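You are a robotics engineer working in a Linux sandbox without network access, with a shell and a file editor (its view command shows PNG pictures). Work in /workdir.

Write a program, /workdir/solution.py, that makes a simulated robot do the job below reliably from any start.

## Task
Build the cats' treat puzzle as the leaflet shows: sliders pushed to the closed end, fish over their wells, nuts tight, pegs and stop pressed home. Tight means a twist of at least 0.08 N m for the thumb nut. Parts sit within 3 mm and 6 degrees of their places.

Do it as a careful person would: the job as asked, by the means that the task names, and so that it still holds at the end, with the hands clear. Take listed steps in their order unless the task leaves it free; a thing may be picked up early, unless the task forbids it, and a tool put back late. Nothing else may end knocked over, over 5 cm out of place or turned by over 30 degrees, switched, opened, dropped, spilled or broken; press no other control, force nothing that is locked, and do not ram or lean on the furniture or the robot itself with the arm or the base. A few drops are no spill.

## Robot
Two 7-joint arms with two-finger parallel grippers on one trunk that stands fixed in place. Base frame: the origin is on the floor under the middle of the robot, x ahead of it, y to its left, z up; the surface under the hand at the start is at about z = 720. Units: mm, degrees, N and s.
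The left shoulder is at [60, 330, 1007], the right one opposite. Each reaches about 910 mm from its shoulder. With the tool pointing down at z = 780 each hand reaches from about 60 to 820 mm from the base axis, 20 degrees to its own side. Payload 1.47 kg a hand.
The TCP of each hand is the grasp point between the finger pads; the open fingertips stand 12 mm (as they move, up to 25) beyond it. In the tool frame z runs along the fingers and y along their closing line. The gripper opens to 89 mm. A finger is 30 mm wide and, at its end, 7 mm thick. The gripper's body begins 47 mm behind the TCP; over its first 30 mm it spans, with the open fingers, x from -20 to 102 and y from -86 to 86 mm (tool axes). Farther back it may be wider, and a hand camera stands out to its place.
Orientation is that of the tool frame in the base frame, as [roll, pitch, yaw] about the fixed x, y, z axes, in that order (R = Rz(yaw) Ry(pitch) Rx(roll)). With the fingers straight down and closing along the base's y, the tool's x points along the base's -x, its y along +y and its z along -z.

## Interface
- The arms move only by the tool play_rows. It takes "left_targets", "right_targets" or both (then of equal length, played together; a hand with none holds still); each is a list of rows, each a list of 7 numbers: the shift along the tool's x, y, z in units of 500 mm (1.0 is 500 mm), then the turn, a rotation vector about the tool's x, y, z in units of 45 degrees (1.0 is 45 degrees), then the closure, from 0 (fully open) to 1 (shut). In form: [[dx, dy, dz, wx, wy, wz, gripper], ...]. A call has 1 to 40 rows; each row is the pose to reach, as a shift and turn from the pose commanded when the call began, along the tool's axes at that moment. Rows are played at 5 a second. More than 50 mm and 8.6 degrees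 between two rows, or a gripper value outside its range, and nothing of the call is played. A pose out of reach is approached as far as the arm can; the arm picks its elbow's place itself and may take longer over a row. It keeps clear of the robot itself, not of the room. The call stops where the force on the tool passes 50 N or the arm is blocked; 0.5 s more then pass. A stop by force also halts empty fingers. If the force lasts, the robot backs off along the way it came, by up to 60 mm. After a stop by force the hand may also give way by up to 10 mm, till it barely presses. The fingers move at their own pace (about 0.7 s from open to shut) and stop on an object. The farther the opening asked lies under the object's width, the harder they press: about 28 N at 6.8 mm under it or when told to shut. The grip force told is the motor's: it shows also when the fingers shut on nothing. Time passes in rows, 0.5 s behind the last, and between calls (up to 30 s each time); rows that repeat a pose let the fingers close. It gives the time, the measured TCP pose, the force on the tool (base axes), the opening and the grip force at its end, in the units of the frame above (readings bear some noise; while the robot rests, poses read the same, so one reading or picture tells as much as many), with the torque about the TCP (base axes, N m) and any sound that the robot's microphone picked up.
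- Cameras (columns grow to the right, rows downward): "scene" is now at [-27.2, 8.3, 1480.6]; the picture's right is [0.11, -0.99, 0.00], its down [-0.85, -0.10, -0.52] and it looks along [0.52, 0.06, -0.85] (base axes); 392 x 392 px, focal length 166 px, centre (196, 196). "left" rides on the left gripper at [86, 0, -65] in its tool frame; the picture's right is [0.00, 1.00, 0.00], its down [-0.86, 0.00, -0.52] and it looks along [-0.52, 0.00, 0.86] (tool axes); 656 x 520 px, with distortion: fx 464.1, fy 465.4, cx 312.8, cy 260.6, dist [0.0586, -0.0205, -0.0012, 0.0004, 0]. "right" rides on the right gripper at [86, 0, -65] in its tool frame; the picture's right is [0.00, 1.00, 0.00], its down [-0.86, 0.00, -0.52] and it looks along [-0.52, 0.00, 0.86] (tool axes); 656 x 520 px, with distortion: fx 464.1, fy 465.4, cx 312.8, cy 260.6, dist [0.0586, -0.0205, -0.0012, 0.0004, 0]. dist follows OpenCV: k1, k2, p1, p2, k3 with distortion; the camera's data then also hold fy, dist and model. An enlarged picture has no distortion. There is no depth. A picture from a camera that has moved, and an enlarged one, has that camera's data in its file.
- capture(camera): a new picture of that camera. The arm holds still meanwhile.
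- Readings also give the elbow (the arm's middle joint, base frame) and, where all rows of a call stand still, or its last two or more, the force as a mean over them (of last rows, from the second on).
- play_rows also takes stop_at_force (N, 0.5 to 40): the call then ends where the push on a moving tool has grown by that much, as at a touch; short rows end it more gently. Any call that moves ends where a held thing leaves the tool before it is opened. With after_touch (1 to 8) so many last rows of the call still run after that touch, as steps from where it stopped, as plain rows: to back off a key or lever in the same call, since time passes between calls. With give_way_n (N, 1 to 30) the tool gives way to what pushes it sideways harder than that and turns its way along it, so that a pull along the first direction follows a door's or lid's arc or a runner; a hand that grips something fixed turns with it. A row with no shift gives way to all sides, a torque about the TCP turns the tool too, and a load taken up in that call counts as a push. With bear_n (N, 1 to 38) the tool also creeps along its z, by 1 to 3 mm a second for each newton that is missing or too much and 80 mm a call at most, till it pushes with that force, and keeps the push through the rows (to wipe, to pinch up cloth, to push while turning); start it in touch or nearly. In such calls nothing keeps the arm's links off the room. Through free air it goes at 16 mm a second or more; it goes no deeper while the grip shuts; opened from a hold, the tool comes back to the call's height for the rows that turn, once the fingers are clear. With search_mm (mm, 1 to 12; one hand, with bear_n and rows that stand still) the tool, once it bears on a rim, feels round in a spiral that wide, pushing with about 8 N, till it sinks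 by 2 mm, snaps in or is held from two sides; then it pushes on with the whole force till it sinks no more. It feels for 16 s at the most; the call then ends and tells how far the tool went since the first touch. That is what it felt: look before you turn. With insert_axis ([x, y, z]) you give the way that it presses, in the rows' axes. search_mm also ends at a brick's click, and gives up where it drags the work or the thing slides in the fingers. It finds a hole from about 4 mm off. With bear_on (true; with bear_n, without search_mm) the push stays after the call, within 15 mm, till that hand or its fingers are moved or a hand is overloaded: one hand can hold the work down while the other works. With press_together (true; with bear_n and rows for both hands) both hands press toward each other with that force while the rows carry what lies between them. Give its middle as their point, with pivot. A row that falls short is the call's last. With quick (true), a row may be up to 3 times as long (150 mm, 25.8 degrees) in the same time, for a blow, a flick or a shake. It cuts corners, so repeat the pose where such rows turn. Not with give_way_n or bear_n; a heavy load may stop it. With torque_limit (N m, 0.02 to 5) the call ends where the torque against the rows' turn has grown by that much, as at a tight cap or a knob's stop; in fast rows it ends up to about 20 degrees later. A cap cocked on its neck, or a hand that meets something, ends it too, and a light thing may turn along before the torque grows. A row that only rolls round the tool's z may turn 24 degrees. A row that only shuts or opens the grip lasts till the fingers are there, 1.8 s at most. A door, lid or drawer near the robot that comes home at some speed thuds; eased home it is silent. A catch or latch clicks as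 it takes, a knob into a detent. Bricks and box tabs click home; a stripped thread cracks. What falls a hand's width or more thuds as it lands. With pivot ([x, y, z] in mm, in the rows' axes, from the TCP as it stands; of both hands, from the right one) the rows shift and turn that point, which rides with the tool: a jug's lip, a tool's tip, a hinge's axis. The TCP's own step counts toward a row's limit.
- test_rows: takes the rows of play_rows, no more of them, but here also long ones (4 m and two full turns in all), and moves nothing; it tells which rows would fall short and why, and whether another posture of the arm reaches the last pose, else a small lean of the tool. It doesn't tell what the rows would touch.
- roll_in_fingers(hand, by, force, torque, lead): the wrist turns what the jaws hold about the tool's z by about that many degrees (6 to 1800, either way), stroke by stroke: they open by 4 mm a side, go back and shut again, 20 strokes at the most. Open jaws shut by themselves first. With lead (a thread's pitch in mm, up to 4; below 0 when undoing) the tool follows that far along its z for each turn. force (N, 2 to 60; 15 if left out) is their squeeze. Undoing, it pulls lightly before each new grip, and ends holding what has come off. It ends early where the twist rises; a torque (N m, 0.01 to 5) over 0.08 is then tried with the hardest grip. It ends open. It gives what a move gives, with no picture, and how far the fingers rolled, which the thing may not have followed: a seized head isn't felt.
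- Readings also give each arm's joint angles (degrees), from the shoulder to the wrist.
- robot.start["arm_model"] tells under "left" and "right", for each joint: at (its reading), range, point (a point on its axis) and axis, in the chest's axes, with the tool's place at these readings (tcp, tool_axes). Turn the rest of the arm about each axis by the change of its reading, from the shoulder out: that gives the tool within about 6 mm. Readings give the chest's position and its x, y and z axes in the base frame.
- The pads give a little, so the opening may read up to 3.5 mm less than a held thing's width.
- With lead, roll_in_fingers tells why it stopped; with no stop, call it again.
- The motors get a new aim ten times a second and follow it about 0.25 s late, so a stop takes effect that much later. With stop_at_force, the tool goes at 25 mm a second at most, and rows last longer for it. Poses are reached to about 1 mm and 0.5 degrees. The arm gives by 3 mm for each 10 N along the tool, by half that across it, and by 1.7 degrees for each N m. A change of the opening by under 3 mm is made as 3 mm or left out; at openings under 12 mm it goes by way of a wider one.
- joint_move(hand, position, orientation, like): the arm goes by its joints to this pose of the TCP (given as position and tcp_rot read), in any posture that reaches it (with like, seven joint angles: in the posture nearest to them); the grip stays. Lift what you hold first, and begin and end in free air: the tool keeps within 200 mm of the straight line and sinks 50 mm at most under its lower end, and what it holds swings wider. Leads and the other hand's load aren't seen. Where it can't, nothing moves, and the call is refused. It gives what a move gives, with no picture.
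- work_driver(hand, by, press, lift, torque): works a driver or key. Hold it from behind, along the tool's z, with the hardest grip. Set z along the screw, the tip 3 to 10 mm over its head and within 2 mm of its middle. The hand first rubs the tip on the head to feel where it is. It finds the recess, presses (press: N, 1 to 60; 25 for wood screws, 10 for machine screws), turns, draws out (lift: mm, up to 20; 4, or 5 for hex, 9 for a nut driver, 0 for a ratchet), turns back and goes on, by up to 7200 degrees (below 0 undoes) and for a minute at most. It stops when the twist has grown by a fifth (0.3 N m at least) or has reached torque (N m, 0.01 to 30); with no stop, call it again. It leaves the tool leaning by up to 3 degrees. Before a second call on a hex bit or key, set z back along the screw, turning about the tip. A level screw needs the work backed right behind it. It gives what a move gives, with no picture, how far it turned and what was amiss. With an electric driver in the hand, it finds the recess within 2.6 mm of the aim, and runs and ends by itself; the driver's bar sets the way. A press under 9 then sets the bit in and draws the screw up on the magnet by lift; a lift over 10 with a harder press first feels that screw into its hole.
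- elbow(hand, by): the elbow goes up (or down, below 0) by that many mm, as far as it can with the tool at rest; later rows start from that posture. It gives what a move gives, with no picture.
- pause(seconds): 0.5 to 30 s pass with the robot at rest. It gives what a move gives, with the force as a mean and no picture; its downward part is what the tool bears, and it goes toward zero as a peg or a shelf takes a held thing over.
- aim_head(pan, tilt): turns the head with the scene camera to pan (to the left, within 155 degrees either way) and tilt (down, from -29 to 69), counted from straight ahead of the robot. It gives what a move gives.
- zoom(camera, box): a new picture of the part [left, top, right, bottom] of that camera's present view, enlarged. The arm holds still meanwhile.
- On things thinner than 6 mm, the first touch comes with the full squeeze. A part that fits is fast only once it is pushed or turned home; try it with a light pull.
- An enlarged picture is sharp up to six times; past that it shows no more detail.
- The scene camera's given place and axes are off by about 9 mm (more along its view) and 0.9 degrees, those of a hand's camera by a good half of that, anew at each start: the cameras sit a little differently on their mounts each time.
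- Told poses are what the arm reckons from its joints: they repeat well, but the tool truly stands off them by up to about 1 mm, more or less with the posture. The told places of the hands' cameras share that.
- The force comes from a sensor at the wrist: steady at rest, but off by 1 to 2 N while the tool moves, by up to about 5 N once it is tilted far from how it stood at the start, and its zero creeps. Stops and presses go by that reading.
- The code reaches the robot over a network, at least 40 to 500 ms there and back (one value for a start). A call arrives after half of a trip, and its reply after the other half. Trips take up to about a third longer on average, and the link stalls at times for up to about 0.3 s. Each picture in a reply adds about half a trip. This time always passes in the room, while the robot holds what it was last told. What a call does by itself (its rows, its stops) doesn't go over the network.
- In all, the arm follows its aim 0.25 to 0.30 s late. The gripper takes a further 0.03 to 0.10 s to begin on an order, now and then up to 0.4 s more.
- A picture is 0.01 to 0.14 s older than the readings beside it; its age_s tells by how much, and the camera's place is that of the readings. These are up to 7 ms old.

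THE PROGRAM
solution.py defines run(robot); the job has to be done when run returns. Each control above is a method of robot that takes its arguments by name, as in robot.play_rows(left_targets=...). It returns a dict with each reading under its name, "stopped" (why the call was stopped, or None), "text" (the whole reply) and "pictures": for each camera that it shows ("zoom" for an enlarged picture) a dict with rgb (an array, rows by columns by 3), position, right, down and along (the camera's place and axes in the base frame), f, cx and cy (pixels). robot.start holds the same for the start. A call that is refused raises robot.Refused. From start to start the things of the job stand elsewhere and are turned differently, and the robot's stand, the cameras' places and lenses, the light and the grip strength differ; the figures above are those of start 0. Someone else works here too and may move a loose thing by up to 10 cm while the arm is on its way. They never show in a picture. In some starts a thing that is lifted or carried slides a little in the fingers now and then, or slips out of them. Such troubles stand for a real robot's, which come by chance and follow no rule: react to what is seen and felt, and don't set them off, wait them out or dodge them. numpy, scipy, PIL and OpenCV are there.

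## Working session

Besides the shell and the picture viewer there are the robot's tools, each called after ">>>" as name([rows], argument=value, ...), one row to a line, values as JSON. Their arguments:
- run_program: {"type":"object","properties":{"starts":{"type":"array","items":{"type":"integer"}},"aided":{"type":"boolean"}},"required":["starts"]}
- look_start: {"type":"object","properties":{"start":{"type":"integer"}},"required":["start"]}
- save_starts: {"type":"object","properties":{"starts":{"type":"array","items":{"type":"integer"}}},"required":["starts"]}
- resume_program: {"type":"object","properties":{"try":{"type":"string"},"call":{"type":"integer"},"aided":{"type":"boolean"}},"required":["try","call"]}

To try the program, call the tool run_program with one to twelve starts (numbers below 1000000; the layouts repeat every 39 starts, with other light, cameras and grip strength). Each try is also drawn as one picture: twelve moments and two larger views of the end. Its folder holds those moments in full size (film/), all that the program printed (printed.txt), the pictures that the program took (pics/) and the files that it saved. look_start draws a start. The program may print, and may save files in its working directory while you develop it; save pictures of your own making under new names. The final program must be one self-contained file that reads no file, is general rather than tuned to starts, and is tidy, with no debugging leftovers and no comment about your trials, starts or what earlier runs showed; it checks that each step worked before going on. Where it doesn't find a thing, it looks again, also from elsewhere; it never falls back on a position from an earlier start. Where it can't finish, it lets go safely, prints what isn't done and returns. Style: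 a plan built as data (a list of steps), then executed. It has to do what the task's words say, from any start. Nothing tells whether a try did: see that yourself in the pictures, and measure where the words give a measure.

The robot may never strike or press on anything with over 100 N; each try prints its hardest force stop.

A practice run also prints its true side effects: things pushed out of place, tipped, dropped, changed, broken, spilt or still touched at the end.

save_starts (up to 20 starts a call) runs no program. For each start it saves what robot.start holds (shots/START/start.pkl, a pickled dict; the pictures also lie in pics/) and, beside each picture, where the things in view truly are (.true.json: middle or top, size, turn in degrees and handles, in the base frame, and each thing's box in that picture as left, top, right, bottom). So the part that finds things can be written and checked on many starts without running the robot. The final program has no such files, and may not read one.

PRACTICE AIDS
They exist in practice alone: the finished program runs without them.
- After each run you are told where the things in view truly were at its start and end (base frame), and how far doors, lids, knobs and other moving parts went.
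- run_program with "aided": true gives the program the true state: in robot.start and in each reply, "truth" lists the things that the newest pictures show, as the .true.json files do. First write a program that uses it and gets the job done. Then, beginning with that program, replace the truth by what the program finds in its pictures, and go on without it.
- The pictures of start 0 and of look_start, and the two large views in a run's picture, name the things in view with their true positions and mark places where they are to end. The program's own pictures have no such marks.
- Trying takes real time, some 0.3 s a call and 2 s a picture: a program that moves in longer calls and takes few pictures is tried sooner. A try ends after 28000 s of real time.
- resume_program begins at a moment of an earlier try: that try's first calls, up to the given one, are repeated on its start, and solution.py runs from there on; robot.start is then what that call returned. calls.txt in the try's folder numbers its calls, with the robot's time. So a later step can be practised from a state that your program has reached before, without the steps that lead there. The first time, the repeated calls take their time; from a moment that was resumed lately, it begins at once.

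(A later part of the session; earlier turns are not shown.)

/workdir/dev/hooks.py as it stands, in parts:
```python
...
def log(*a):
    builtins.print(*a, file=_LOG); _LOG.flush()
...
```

View /workdir/tmp/a.png

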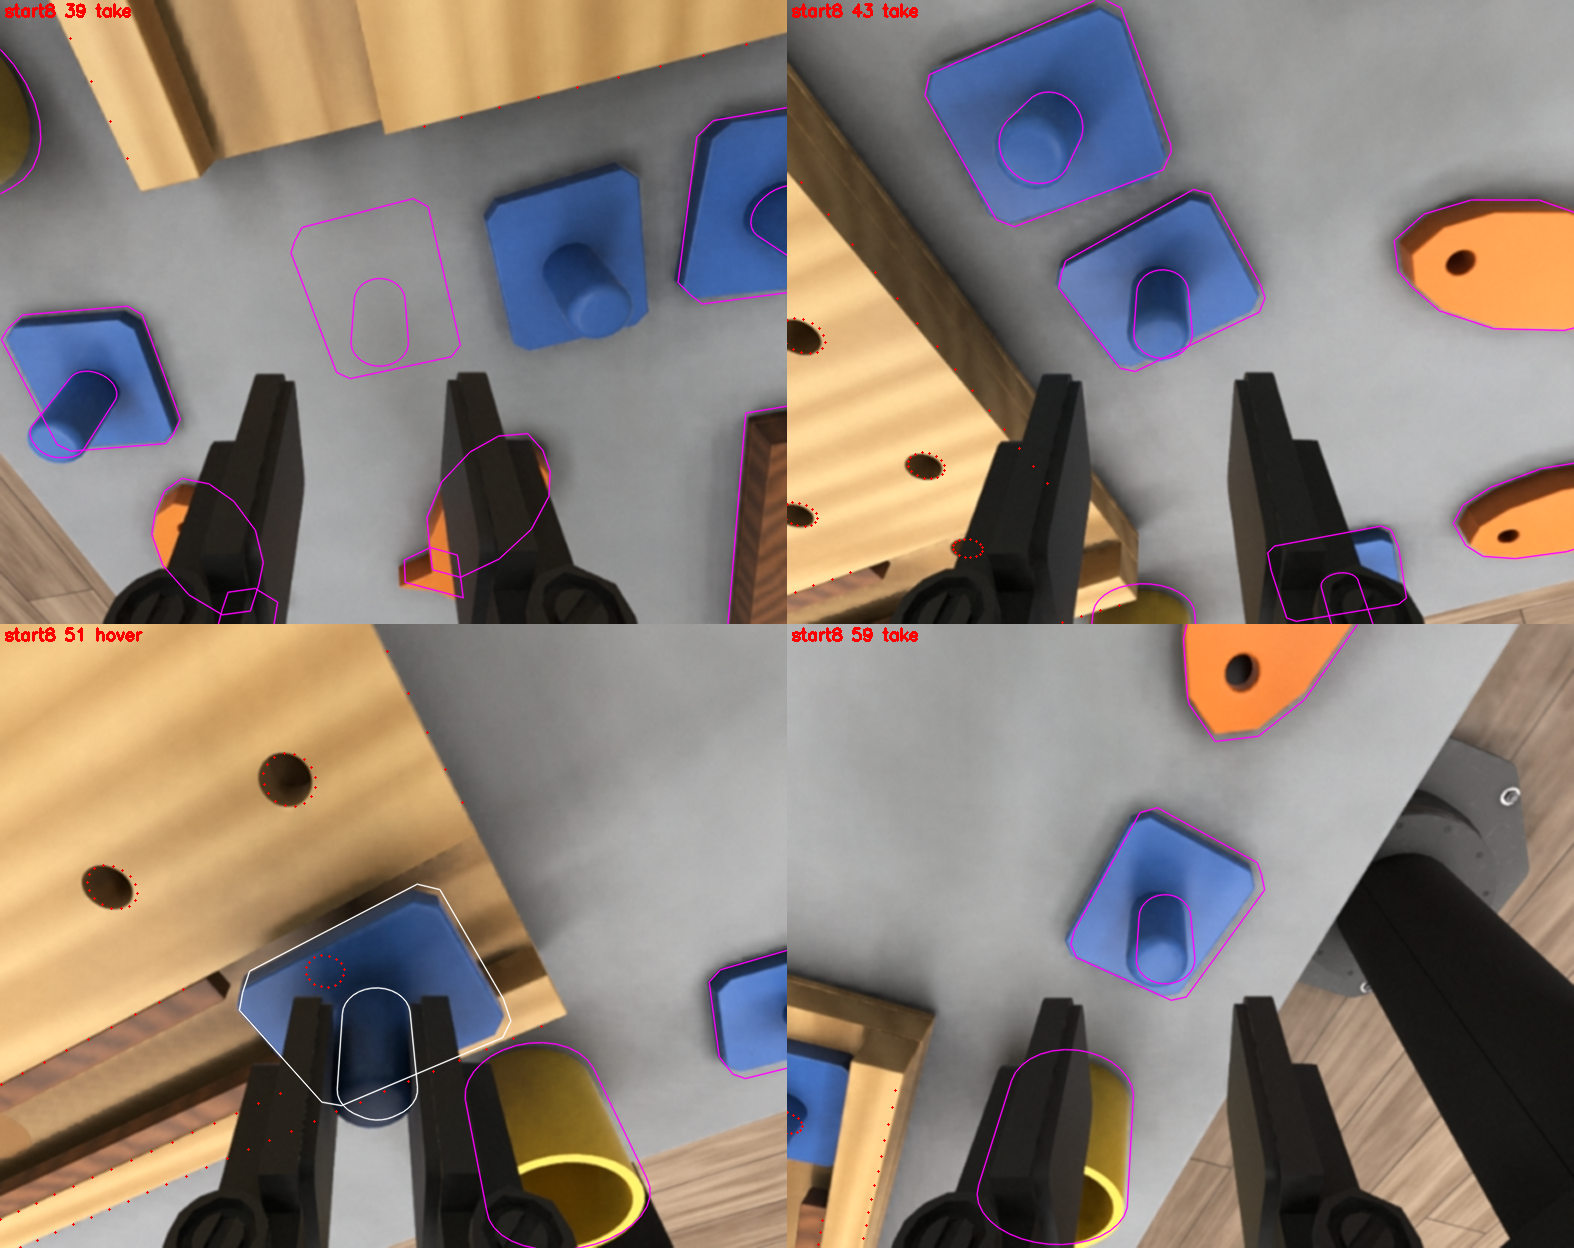

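```bash
cd /workdir && cat > dev/lg.sh <<'E'
#!/bin/bash
# lg.sh run from to
sed -n "/$2/,/${3:-zzzz}/p" /workdir/runs/$1/log.txt | sed -e 's/; the commanded pose[^{]*/ /; s/stopped in row \([0-9]*\) ([a-z]* hand)/STOP\1/; s/the force on the tool changed by as much as was asked/touch/; s/ q\[[^]]*\]//; s/stop_at_force/F/; s/, /,/g; s/^  *//' | cut -c1-${W:-230}
E
chmod +x dev/lg.sh; dev/lg.sh 009_start8 '== stop' | head -70; echo; dev/lg.sh 009_start1 'survey' | head -150
```

```text
== stop into its hole t=285 real=898
choose stop [ 787.5 -256.7  731. ] q0.60 right table cost 18.8 lean 115 goal [ 698. -458.  731.]
#139 t302 play l n21  p[278.3,559.1,1010.3] f[0.3,-0.2,0.1] w88.8  
#140 t304 join l n0  p[280.0,559.7,1009.8] f[0.3,-0.5,0.2] w88.8  
#142 t310 play r n24  p[787.7,-258.7,793.4] f[-0.3,-0.2,-0.9] w35.5  
#143 t311 play r n1  p[787.7,-256.3,796.5] f[-0.5,0.1,-0.4] w35.5  
#144 capture right
#145 t313 play r n1  p[787.8,-255.2,780.9] f[-0.6,0.0,-1.0] w35.5  
#146 t315 play r n7 {'F': 10} p[787.7,-256.7,750.7] f[-0.4,-0.2,-0.5] w35.5  
#147 t316 play r n1  p[787.8,-256.7,750.8] f[-0.4,-0.2,-0.3] w22.0  
#148 t318 play r n2  p[787.4,-256.4,781.3] f[-0.4,-0.1,-1.0] w22.0  
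#150 t321 play r n8  p[698.3,-440.6,774.4] f[-0.6,0.1,-0.6] w22.0  
#151 t322 play r n1  p[697.8,-439.9,757.8] f[-0.2,0.3,-1.0] w22.0  
#152 capture right
held 3 q0.36 [-0.   0.3 -0.7  4.3  0.  -0. ]
held 6 q0.49 [-0.6  0.1 -0.   0.3 -9.6  0.1]
#153 t324 play r n2  p[698.1,-437.6,758.6] f[-0.3,0.0,-1.2] w22.0  
#154 t325 play r n8 {'F': 4.0} p[698.5,-437.5,753.7] f[-0.6,0.0,-0.4] w22.0 STOP5: touch {'stopped in row 5 (right hand)': "the force on the tool changed by as much as was asked; the commanded pose now lies on the row's line,as fa
#155 t343 play r n5 {'bear_n': 10,'insert_axis': [-0.26,0.0,0.97],'search_mm': 5} p[696.0,-444.1,752.6] f[4.7,1.8,6.7] w22.0  {'the right tool went since the first touch': [-2.4,-6.6,-1.0]}
>> stop into its hole: the stop does not go in
#156 t344 play r n1  p[695.7,-444.3,752.5] f[-0.2,-0.3,-0.8] w31.5  
#157 t346 play r n2  p[691.7,-445.1,784.6] f[-0.4,-0.2,-0.8] w31.5  
#159 t351 play r n21  p[360.8,-140.4,1050.4] f[0.1,-0.5,-0.9] w88.8  
#160 t353 join r n0  p[362.1,-141.2,1051.4] f[-0.2,-0.2,-0.8] w88.8  
#161 capture right
#163 t357 play r n7  p[539.1,-254.2,1050.8] f[-0.8,0.3,-0.5] w88.8  
#164 capture right
choose stop [ 699.2 -448.3  731. ] q0.62 right rack cost 6.4 lean 60 goal [ 702.6 -303.6  725. ]
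#166 t363 play r n18  p[698.4,-430.6,797.5] f[-0.9,-0.4,-0.5] w36.0  
#167 capture right
>> stop into its hole: the stop is not where it was
#168 t366 play r n3  p[698.1,-430.1,836.8] f[-0.6,-0.1,-0.8] w36.0  
choose stop [ 697.7 -441.   731. ] q0.88 right rack cost 6.5 lean 60 goal [ 702.6 -303.6  725. ]
#169 t367 play r n1  p[698.2,-430.3,850.5] f[-0.2,-0.2,-0.5] w36.0  
#171 t374 play r n30  p[697.9,-460.4,810.7] f[-0.3,-0.5,-0.6] w36.0  
#172 t375 play r n1  p[698.4,-459.4,796.2] f[-0.1,-0.1,-0.3] w36.0  
#173 capture right
#174 t377 play r n1  p[699.3,-459.8,781.2] f[-0.1,-0.2,-0.5] w36.0  
#175 t379 play r n7 {'F': 10} p[699.9,-459.8,751.1] f[-0.8,-0.6,-0.4] w36.0  
#176 t380 play r n1  p[699.6,-460.0,750.6] f[-0.6,-0.4,-0.7] w21.2  
#177 t382 play r n4  p[699.0,-460.0,844.6] f[0.0,0.2,-1.5] w21.2  
#179 t389 play r n27  p[683.8,-302.7,817.4] f[-0.2,-0.4,-0.8] w21.2  
#180 t390 play r n2  p[683.0,-304.7,780.9] f[-0.2,-0.8,-0.3] w21.2  
#181 capture right
held 3 q0.38 [ 0.   0.2 -0.9 -1.6 -0.   0. ]
held 6 q0.39 [-0.5 -0.7  0.1 -3.   0.   1.7]
edges brown q0.88 [-1.8 -0.4  0. ] yaw -0.03
#182 t392 play r n1  p[680.7,-304.5,781.1] f[0.1,0.0,-0.7] w21.2  
#183 t395 play r n11 {'F': 4.0} p[681.2,-304.7,764.1] f[0.2,-0.5,0.0] w21.2 STOP11: touch {'stopped in row 11 (right hand)': "the force on the tool changed by as much as was asked; the commanded pose now lies on the row's line,as 
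#184 t396 play r n1  p[681.1,-304.6,763.9] f[0.1,-0.1,-0.2] w32.5  
#185 t398 play r n3  p[681.2,-304.8,808.6] f[-0.2,-0.4,-0.6] w32.5  
choose stop [ 700.9 -303.9  743. ] q1.00 right board cost 0.3 lean 0 goal [523.6 -56.7 726. ]
#186 t400 play r n2  p[681.4,-305.5,839.8] f[-0.5,-0.5,-1.0] w36.5  
#188 t405 play r n23  p[701.5,-303.8,863.0] f[-0.2,-0.3,-0.7] w36.5  
#189 t406 play r n2  p[700.8,-304.0,820.6] f[-0.5,-0.9,-0.9] w36.5  
#190 capture right
#191 t408 play r n1  p[701.3,-300.8,807.0] f[-0.2,-0.4,-0.3] w36.5  
#192 t410 play r n7 {'F': 10} p[701.7,-300.6,775.6] f[-0.7,-0.4,-1.0] w36.5  
#193 t412 play r n1  p[701.9,-301.6,775.8] f[-0.1,-0.3,-0.6] w21.2  
#194 t414 play r n2  p[702.0,-302.0,803.4] f[-0.3,-0.2,-1.0] w21.2  
#196 t417 play r n8  p[524.2,-57.3,819.6] f[-0.6,-0.5,-0.5] w21.2  
#197 t419 play r n1  p[523.4,-55.9,808.4] f[-0.5,-0.2,-0.8] w21.2  
#198 capture right
held 3 q0.22 [ 0.4 -0.2  0.   0.   0.  -0.1]
held 6 q0.21 [  0.6  -2.7   2.7 -11.1  -0.1   0.2]
>> stop into its hole: the stop is not seen in the fingers
#199 t420 play r n1  p[523.4,-56.0,808.4] f[-0.6,-0.3,-0.4] w32.5  
#200 t422 play r n2  p[522.9,-56.0,848.8] f[-0.5,-0.5,-0.1] w32.0  
== stop pressed home t=422 real=1329
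#202 t424 play r n1  p[523.9,-56.6,811.2] f[-0.4,-0.3,-0.6] w0.0  

survey [554.7 100.8 720. ] 85.08092427185528 leaflet [798. 116. 720.] [array([ 1.3, 1.3, 3.8, 0.3,-0.1,-0.2]),array([  1.7,  0.7,-12.1, -0.5,  0.1,  0.2])] {}
== peg 1 into its hole t=70 real=200
choose peg [ 610.3 -106.1  728. ] q0.57 right board cost 4.8 lean 60 goal [590.9 230.1 740. ]
#38 t88 play r n21  p[608.3,-119.6,795.3] f[0.0,-0.2,-0.1] w29.9  
#39 capture right
#40 t90 play r n1  p[606.3,-117.1,781.4] f[0.0,-0.2,0.0] w29.9  
#41 t92 play r n7 {'F': 10} p[607.4,-117.3,751.5] f[0.2,-0.2,0.0] w29.9  
#42 t94 play r n1  p[607.3,-117.2,751.5] f[0.1,-0.3,0.0] w15.2  
#43 t95 play r n3  p[606.7,-117.3,809.9] f[0.0,-0.2,-0.1] w15.2  
#45 t104 play r n38  p[577.7,210.9,814.0] f[0.2,-0.5,-0.2] w15.2  
#46 t105 play r n1  p[577.0,211.0,795.2] f[0.2,-0.5,0.0] w15.2  
#47 capture right
held 3 q0.39 [-0.  -2.2 -4.2 -2.3  0.  -0. ]
held 6 q0.31 [-3.   0.1 -3.4  0.4  3.3 -0.2]
edges wood q0.88 [-0.6 -0.6  0. ] yaw 0.02
#48 t107 play r n1  p[577.2,211.1,795.1] f[0.2,-0.4,0.2] w15.2  
#49 t110 play r n10 {'F': 4.0} p[578.0,211.7,780.8] f[0.8,0.3,0.5] w15.2 STOP10: touch {'stopped in row 10 (right hand)': "the force on the tool changed by as much as was asked; the commanded pose now lies on the row's line,as far
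#50 t112 play r n6 {'F': 20} p[577.3,211.8,777.1] f[-0.5,-1.1,8.0] w15.2  
#51 t114 play r n1  p[577.2,211.7,776.7] f[0.5,-0.5,0.0] w26.0  
#52 t115 play r n3  p[576.7,210.9,813.9] f[0.5,-0.5,-0.2] w26.0  
#53 capture right
edges wood q0.86 [-0.3 -0.2  0. ] yaw 0.05
>>    check 0.04 [ 1.4  0.2  0.   0.   0.  -0. ]
== peg 2 into its hole t=115 real=343
choose peg [ 809.2 -293.8  728. ] q0.63 right board cost 1.8 lean 60 goal [540.3 233.5 740. ]
#54 t120 play r n1  p[577.0,210.6,833.4] f[0.5,-0.6,0.0] w29.9  
#56 t129 play r n40  p[811.2,-283.7,797.2] f[0.1,-0.3,-0.3] w29.9  
#57 t131 play r n2  p[803.7,-307.0,796.5] f[0.2,0.1,0.0] w29.9  
#58 capture right
#59 t133 play r n1  p[803.8,-305.1,780.8] f[0.0,-0.1,-0.4] w29.9  
#60 t135 play r n6 {'F': 10} p[804.2,-305.2,751.0] f[-0.1,-0.3,-0.2] w29.9  
#61 t136 play r n1  p[804.2,-305.4,751.5] f[0.1,-0.3,-0.1] w15.2  
#62 t137 play r n2  p[803.9,-305.7,781.5] f[0.2,-0.3,-0.4] w15.2  
#64 t147 play r n39  p[530.3,215.9,848.0] f[0.5,-0.6,0.1] w15.2  
#65 t149 play r n3  p[526.1,214.2,794.8] f[0.0,-0.2,-0.6] w15.2  
#66 capture right
held 3 q0.40 [-0.  -2.6 -3.5 -2.6 -0.   0. ]
held 6 q0.46 [  6.8   0.6  -2.    1.4 -10.2  -0.7]
edges wood q0.90 [0.3 0.4 0. ] yaw 0.00
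#67 t151 play r n2  p[527.2,215.2,794.8] f[0.2,-0.4,-0.1] w15.2  
#68 t153 play r n8 {'F': 4.0} p[527.9,215.6,789.2] f[0.6,0.2,0.5] w15.2 STOP7: touch {'stopped in row 7 (right hand)': "the force on the tool changed by as much as was asked; the commanded pose now lies on the row's line,as far al
#69 t155 play r n8 {'F': 20} p[528.9,219.4,785.2] f[2.7,3.2,10.4] w15.2  
#70 t158 play r n1  p[528.8,219.2,785.1] f[0.2,-0.4,0.0] w25.5  
#71 t159 play r n3  p[527.0,216.2,817.9] f[0.1,-0.4,-0.1] w25.5  
>> peg 2 into its hole: the right hand did not arrive: None
#72 t160 play r n2  p[526.8,216.3,857.8] f[0.3,-0.3,0.0] w25.5  
choose peg [ 619.4 -168.1  728. ] q0.65 right board cost 14.1 lean 55 goal [540.6 234.  740. ]
#74 t170 play r n24  p[608.5,-159.3,810.5] f[0.4,-0.4,0.1] w29.9  
#75 t171 join r n0  p[607.6,-159.8,811.2] f[0.2,-0.5,0.0] w29.7  
#76 t173 play r n1  p[607.0,-159.0,795.8] f[0.1,-0.5,-0.1] w29.9  
#77 capture right
#78 t176 play r n1  p[609.0,-158.2,781.2] f[0.4,-0.3,0.3] w29.7  
#79 t178 play r n7 {'F': 10} p[608.0,-157.8,751.0] f[0.3,-0.3,0.0] w29.7  
#80 t179 play r n1  p[607.9,-157.8,750.8] f[0.4,-0.3,0.0] w15.2  
#81 t181 play r n3  p[607.6,-157.8,810.1] f[0.2,-0.2,-0.4] w15.2  
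#83 t185 play r n20  p[545.4,141.3,836.2] f[0.5,-0.5,-0.2] w5.5 STOP16: the held thing left the tool {'stopped in row 16 (right hand)': 'the held thing left the tool; the commanded pose is now the measured one'}
>> peg 2 into its hole: the right hand did not arrive: STOP16: the held thing left the tool 
#84 t186 play r n3  p[545.1,141.3,876.2] f[0.3,-0.4,-0.3] w5.5  
choose peg [ 667.7 -121.2  728. ] q0.65 left table cost 12.9 lean 115 goal [730.   95.5 728. ]
#86 t196 play r n31  p[277.2,-559.1,1009.7] f[-0.4,-0.1,-0.1] w5.5  
#87 t198 join r n0  p[280.4,-559.7,1009.6] f[-0.3,0.0,-0.1] w5.5  
#89 t207 play l n35  p[667.9,-121.5,794.8] f[0.1,-0.2,-0.4] w29.9  
#90 capture left
#91 t208 play l n1  p[667.0,-119.1,780.3] f[0.2,-0.5,-0.6] w29.9  
#92 t211 play l n6 {'F': 10} p[666.3,-119.7,751.4] f[-0.2,-0.3,-0.1] w29.9  
#93 t212 play l n1  p[666.3,-119.6,751.4] f[-0.2,-0.3,-0.2] w15.6  
#94 t213 play l n2  p[666.6,-120.0,799.1] f[0.0,-0.3,-0.5] w15.6  
#96 t217 play l n12  p[730.0,71.5,781.6] f[0.4,-0.2,-0.5] w15.6  
#97 t219 play l n1  p[730.7,72.2,760.3] f[0.1,-0.2,-0.3] w15.6  
#98 capture left
held 3 q0.63 [ 0.   0.2 -0.2  0.3  0.   0. ]
held 6 q0.74 [ 0.3  0.3  0.3  0.4 -4.9  0.2]
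#99 t221 play l n1  p[728.6,70.7,759.7] f[0.0,-0.2,-0.5] w15.6  
#100 t223 play l n7 {'F': 4.0} p[729.2,70.6,753.0] f[0.3,0.0,-0.5] w15.6 STOP6: touch {'stopped in row 6 (left hand)': "the force on the tool changed by as much as was asked; the commanded pose now lies on the row's line,as far al
#101 t224 play l n1  p[729.4,70.7,753.2] f[0.4,0.1,-0.4] w26.4  
#102 t226 play l n3  p[729.6,71.2,799.1] f[-0.2,-0.2,-0.5] w26.4  
choose peg [730.  72. 728.] q1.00 right board cost 5.7 lean 35 goal [540.6 234.  740. ]
#104 t234 play l n23  p[280.8,560.0,1009.0] f[0.0,-0.2,0.0] w26.4  
#106 t241 play r n25  p[730.1,54.2,794.6] f[0.2,-0.3,-0.3] w29.7  
#107 capture right
#108 t243 play r n1  p[729.4,55.5,779.1] f[0.4,-0.3,0.0] w29.7  
#109 t245 play r n7 {'F': 10} p[729.8,54.4,747.4] f[0.2,-0.5,0.2] w29.7  
#110 t246 play r n1  p[730.0,54.5,748.6] f[0.5,-0.3,0.8] w15.2  
#111 t248 play r n4  p[728.9,54.4,827.0] f[0.3,-0.4,-0.3] w15.2  
#113 t254 play r n20  p[521.7,240.8,917.5] f[0.3,-0.5,-0.2] w15.2  
#114 t256 play r n5  p[521.1,241.3,797.3] f[0.2,-0.2,0.1] w15.2  
#115 capture right
held 3 q0.61 [ 0.   0.8 -0.3  0.9 -0.  -0. ]
held 6 q0.65 [ 1.   0.5 -0.4 -0.1 -5.8  0.4]
edges wood q0.89 [-1.2  1.9  0. ] yaw -0.05
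#116 t257 play r n1  p[520.5,243.1,798.5] f[0.4,-0.5,-0.2] w15.2  
#117 t260 play r n11 {'F': 4.0} p[520.0,243.6,791.2] f[0.2,0.1,0.5] w15.2 STOP7: touch {'stopped in row 7 (right hand)': "the force on the tool changed by as much as was asked; the commanded pose now lies on the row's line,as far 
#118 t277 play r n5 {'bear_n': 10,'insert_axis': [0.57,0.01,0.82],'search_mm': 5} p[524.6,240.3,784.6] f[3.2,4.1,5.2] w15.2  {'the right tool went since the first touch': [4.0,-3.5,-6.5]}
#119 t279 play r n8 {'F': 20} p[525.7,240.5,782.4] f[5.2,-3.0,17.6] w15.2  
#120 t281 play r n1  p[525.8,240.5,781.7] f[0.2,-0.5,0.1] w26.0  
#121 t282 play r n3  p[519.9,240.8,809.7] f[0.2,-0.5,0.0] w26.0  
>> peg 2 into its hole: the right hand did not arrive: None
#122 t284 play r n3  p[519.2,240.6,849.0] f[0.1,-0.3,-0.3] w26.0  
== peg 1 pressed home t=284 real=886
#124 t293 play r n40  p[339.0,-551.3,1026.9] f[-0.1,-0.1,-0.2] w26.0  
#125 t295 play r n4  p[280.3,-560.5,1009.9] f[0.1,-0.2,-0.2] w26.0  
#126 t296 join r n0  p[279.6,-560.1,1009.8] f[0.0,-0.2,0.1] w26.0  
#128 t301 play l n16  p[589.1,231.7,836.0] f[0.2,-0.1,-0.4] w0.0  
#129 capture left
edges wood q0.95 [ 1.6 -0.4  0. ] yaw 0.17
#130 t302 play l n1  p[590.7,230.7,823.9] f[0.2,0.2,-0.5] w0.0  
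#131 t305 play l n8 {'F': 4} p[590.7,230.4,813.0] f[-0.2,0.2,0.0] w0.0 STOP8: touch {'stopped in row 8 (left hand)': "the force on the tool changed by as much as was asked; the commanded pose now lies on the row's line,as far alon
>>    first touch 1.3999999999999773
#132 t308 play l n12 {'F': 38} p[592.9,229.0,810.9] f[-7.9,-0.3,26.0] w0.0  {'heard': 'snap'}
>>    pressed -0.7000000000000455
#133 t309 play l n1  p[591.6,229.6,810.8] f[-2.3,-1.3,11.4] w0.0  
#134 t310 play l n2 {'F': 4} p[591.4,229.9,810.8] f[-2.8,-2.5,14.6] w0.0  
>>    last touch -0.8000000000000682
#135 t311 play l n2  p[589.6,233.4,831.1] f[0.0,0.2,-0.4] w0.0  
== peg 2 pressed home t=311 real=962
#137 t314 play l n2  p[540.5,234.1,841.4] f[0.1,0.2,-0.2] w0.0  
#138 t315 play l n1  p[541.7,235.4,836.5] f[0.0,0.1,-0.3] w0.0  
#139 capture left
edges wood q0.89 [ 0.1 -0.   0. ] yaw -0.00
#140 t316 play l n1  p[541.5,235.4,823.7] f[0.4,-0.1,0.0] w0.0  
#141 t319 play l n8 {'F': 4} p[540.8,235.7,808.4] f[0.0,0.0,-0.4] w0.0  
>>    first touch -3.2000000000000455
#142 t321 play l n9 {'F': 38} p[540.4,235.3,795.5] f[-0.4,0.0,-0.3] w0.0  
>>    pressed -16.100000000000023
#143 t322 play l n1  p[540.6,235.4,803.9] f[0.0,-0.3,-0.3] w0.0  
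#144 t324 play l n3 {'F': 4} p[541.4,235.4,808.5] f[-0.4,0.0,-0.6] w0.0  
>>    last touch -3.1000000000000227
#145 t325 play l n2  p[540.8,235.1,838.1] f[0.0,-0.1,-0.1] w0.0  
#147 t330 play l n16  p[280.6,559.5,1010.2] f[0.0,0.2,-0.4] w0.0  
```

```bash
cd /workdir; ls; wc -l src/*.py; cat src/a_head.py src/b_shapes.py
```

```text
dev
pics
runs
shots
solution.py
src
start0
tmp
   99 src/a_head.py
  120 src/b_shapes.py
  270 src/c_vision.py
  206 src/d_find.py
  124 src/e_arm.py
  145 src/f_hand.py
   76 src/g_plan.py
   83 src/h_scene.py
  402 src/i_job.py
 1525 total
"""Build the cats' treat puzzle in the order of its leaflet.

The hand cameras are calibrated on the board and on the fingers, and the table is surveyed.
Each step of PLAN then takes one part: a grasp that suits both ends of the trip is chosen with
a model of the arms, the part is looked at before it is taken and again in the fingers over its
place, it is set in by feel, and the result is checked in a picture.

Poses are 4 x 4 matrices in the base frame. Units are mm, degrees and N.
"""
import functools
import itertools
from collections import namedtuple

import cv2
import numpy as np
from scipy.ndimage import map_coordinates
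from scipy.optimize import least_squares
from scipy.spatial.transform import Rotation

TABLE = 720.0
UP = np.array([0.0, 0.0, 1.0])


class Trouble(Exception):
    """Something did not go as planned; the step may be tried again."""


# ---------------------------------------------------------------- poses

def shift(x=0.0, y=0.0, z=0.0):
    pose = np.eye(4)
    pose[:3, 3] = x, y, z
    return pose


def turn(axis, angle):
    """The pose turned by angle about the x, y or z axis; angle may be an array."""
    i, j = {"x": (1, 2), "y": (2, 0), "z": (0, 1)}[axis]
    angle = np.radians(angle)
    pose = np.zeros(np.shape(angle) + (4, 4)) + np.eye(4)
    pose[..., i, i] = pose[..., j, j] = np.cos(angle)
    pose[..., j, i] = np.sin(angle)
    pose[..., i, j] = -np.sin(angle)
    return pose


def from_vector(vector):
    """The pose of a shift and a rotation vector."""
    pose = shift(*vector[:3])
    pose[:3, :3] = cv2.Rodrigues(np.radians(np.array(vector[3:6], float)))[0]
    return pose


def to_vector(pose):
    return np.r_[pose[:3, 3], Rotation.from_matrix(pose[:3, :3]).as_rotvec(degrees=True)]


def inverse(pose):
    result = np.eye(4)
    result[:3, :3] = pose[:3, :3].T
    result[:3, 3] = -pose[:3, 3] @ pose[:3, :3]
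    return result


def placed(pose, points):
    return np.asarray(points, float) @ pose[:3, :3].T + pose[:3, 3]


def raised(pose, height):
    return shift(z=height) @ pose


def gap(a, b):
    """The distance and the angle between two poses."""
    vector = to_vector(inverse(a) @ b)
    return np.linalg.norm(vector[:3]), np.linalg.norm(vector[3:])


def is_upright(pose):
    return pose[2, 2] > 0.9


def wrap(angle):
    return (angle + 180.0) % 360.0 - 180.0


def heading(vector):
    return np.degrees(np.arctan2(vector[1], vector[0]))


def angle_between(a, b):
    return np.degrees(np.arctan2(np.linalg.norm(np.cross(a, b)), np.dot(a, b)))


def pointing(side, lean=0.0):
    """Fingers down, the camera's side toward the heading side, fingers leant to that side."""
    return turn("z", side) @ turn("x", 180.0) @ turn("y", lean)


# ---------------------------------------------------------------- the kit

def ring(radius, z, x=0.0, y=0.0, count=32):
    angles = np.linspace(0, 2 * np.pi, count, endpoint=False)
    return np.c_[x + radius * np.cos(angles), y + radius * np.sin(angles), np.full(count, z)]


def turned(*profile):
    """The corners of a convex body of revolution, from (radius, z) pairs."""
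    return np.vstack([ring(radius, z) for radius, z in profile])


def prism(half_outline, low, high):
    """The corners of a convex plate that is symmetric about its x axis."""
    return np.array([(x, side * y, z) for x, y in half_outline for side in (1, -1)
                     for z in (low, high)], float)


def block(xs, ys, zs):
    return np.array(list(itertools.product(xs, ys, zs)), float)


# The board's frame: origin on the table under its middle, x toward the channel's open end.
BOARD_HALF = (160.0, 110.0)
BOARD_TOP = 30.0
FLOOR = 16.0
CHANNEL_Y, CHANNEL_HALF, CHANNEL_END, LIPS_END = -75.0, 20.75, -145.0, 88.0
BAY_X = 124.0
STOP_HOLE = (107.0, CHANNEL_Y)
PEG_HOLES = [(x, y) for x in (85.0, 132.0) for y in (75.0, 25.0, -25.0)]
STUDS = [(-135.0, -5.0), (-40.0, -5.0)]
STUD_TOP = 49.0
WELLS = [(-95.0, -5.0), (0.0, -5.0)]
RECESSES = {"teal cup": (-120.0, 70.0), "yellow cup": (-50.0, 70.0), "pink cup": (20.0, 70.0)}
HOLE_RADIUS, WELL_RADIUS, RECESS_RADIUS = 5.25, 11.0, 23.6
CUP_HEIGHTS = {"teal cup": 54.0, "yellow cup": 42.0, "pink cup": 32.0}
RACK_TOP = 15.0
RACK_HOLES = [(x, y) for x in (-45.0, 0.0, 45.0) for y in (-22.5, 22.5)]
STEM, FISH_THICK, LID_PLUG = 10.0, 10.0, 5.0
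# The leaflet's frame: origin under the middle of its lower edge, x toward its back.
LEAFLET_HALF, LEAFLET_DEPTH, LEAFLET_HEIGHT = 210.0, 193.0, 265.0
LEAFLET_RIDGE = 135.0
LEAFLET_STEPS = [block((x, LEAFLET_DEPTH), (-LEAFLET_HALF, LEAFLET_HALF),
                       (min(1, (x + 9) / LEAFLET_RIDGE) * LEAFLET_HEIGHT,)) for x in range(0, 135, 9)]
LEAFLET = np.vstack([block((-6, LEAFLET_DEPTH), (-LEAFLET_HALF - 8, LEAFLET_HALF + 8), (0,)), LEAFLET_STEPS[-1]])
BOARD = block((-BOARD_HALF[0], BOARD_HALF[0]), (-BOARD_HALF[1], BOARD_HALF[1]), (0, BOARD_TOP))

PAD_HALF = 15.5
ROUND, HALF_TURN, ONE_WAY = range(0, 360, 15), (0, 180), (0,)

# pose: the tool in the part's frame; spins: turns about the part's z that give a like grasp;
# final: whether the part can be set in with it, or only be moved on the table.
Grasp = namedtuple("Grasp", "pose width spins cost final")
# pieces: convex bodies; rest: how it lies on the table; symmetry: turns about its z that
# leave it the same; yaws: the turns on the table that look different.
Kind = namedtuple("Kind", "name colour count pieces rest symmetry yaws grasps")


def fingertip(opening):
    """How far the fingertips stand beyond the TCP."""
    return np.interp(opening, (0, 16, 24, 36, 60, 75, 89), (24.6, 25.3, 25.1, 24.1, 20.8, 17.2, 12.1))


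def pinch(width, lowest, lean=0.0, past=None):
    """The tool gripping across the z axis, its pads down to lowest and that far past the axis."""
    past = PAD_HALF + abs(lean) / 4 if past is None else past
    sine, cosine = np.sin(np.radians(abs(lean))), np.cos(np.radians(lean))
    tip = shift(np.sign(lean) * (past - PAD_HALF * cosine), 0, lowest + PAD_HALF * sine)
    return tip @ pointing(0, lean) @ shift(z=-fingertip(width))


def upright_grasps(width, lowest, spins=ROUND, x=0.0, steepest=35):
    return [Grasp(shift(x) @ pinch(width, lowest, lean), width, spins, abs(lean) / 10,
                  abs(lean) <= steepest) for lean in (0, 20, -20, 35)]


def pin(name, colour, count, radius, length, crown, leans):
    """A peg or the stop: a body on a stem, which lies on the table."""
    pieces = [turned((radius, STEM), *[(radius - dr, length - dz) for dr, dz in crown]),
              turned((4.2, 0), (5, 1), (5, STEM))]
    rest = shift(z=radius) @ turn("y", 90) @ shift(z=-length / 2)
    width = 2 * radius
    grasps = [Grasp(pinch(width, length - 14 if length > 40 else length - 10), width, ROUND, 0, True)]
    grasps += [Grasp(pinch(width, STEM + 1, lean, radius - 1.5), width, HALF_TURN, cost, True)
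               for lean, cost in leans]
    for side, lean in itertools.product(range(0, 360, 90), (0, 25, 45)):
        across = side % 180 == 0
        span, middle = (width, STEM / 3) if across else (length, 0)
        pose = inverse(rest) @ shift(middle) @ turn("z", side) @ pinch(span, 1.5, lean)
        grasps.append(Grasp(pose, span, ONE_WAY, lean / 25 + (0 if across else 3), False))
    return Kind(name, colour, count, pieces, rest, ROUND, ROUND, grasps)


def standing(name, colour, count, pieces, grasps, symmetry=ROUND):
    yaws = {ROUND: ONE_WAY, HALF_TURN: range(0, 180, 15), ONE_WAY: ROUND}[symmetry]
    return Kind(name, colour, count, pieces, np.eye(4), symmetry, yaws, grasps)


KINDS = {kind.name: kind for kind in [
    standing("slider", "blue", 3,
             [prism([(25, 16.5), (21.5, 20), (-21.5, 20), (-25, 16.5)], 0, 8),
              turned((7.5, 8), (7.5, 30), (5.5, 32))], upright_grasps(15, 17), HALF_TURN),
    pin("stop", "red", 1, 11, 36, [(0, 1.5), (1.5, 0)], [(60, 0), (55, 1), (-30, 2), (-35, 2)]),
    standing("fish", "orange", 2,
             [prism([(-14, 0), (-9, 9), (2, 15), (20, 18), (40, 15), (56, 6.2)], 0, FISH_THICK),
              prism([(56, 6.2), (67.5, 13)], 0, FISH_THICK)],
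             upright_grasps(36, 2, HALF_TURN, 20), ONE_WAY),
    standing("nut", "white", 2, [turned((12.3, 0), (12.3, 14), (10.5, 16))],
             upright_grasps(24, 4, steepest=0)),
    pin("peg", "green", 6, 8, 47, [(0, 4), (1, 1.2), (3, 0)],
        [(60, 0), (55, 1), (65, 1), (-30, 2), (-35, 2)]),
    *[standing(name, name.split()[0], 1, [turned((23, 0), (23, height))],
               upright_grasps(46, max(17, height - 22))) for name, height in CUP_HEIGHTS.items()],
    standing("lid", "brown", 3,
             [turned((19, 0), (19, LID_PLUG)), turned((24, LID_PLUG), (24, 10)),
              turned((8.3, 10), (8.3, 25), (6.3, 27))], upright_grasps(16, 12.5)),
    standing("rack", "brown", 1, [block((-65, 65), (-40, 40), (0, RACK_TOP))], [], HALF_TURN),
]}
```

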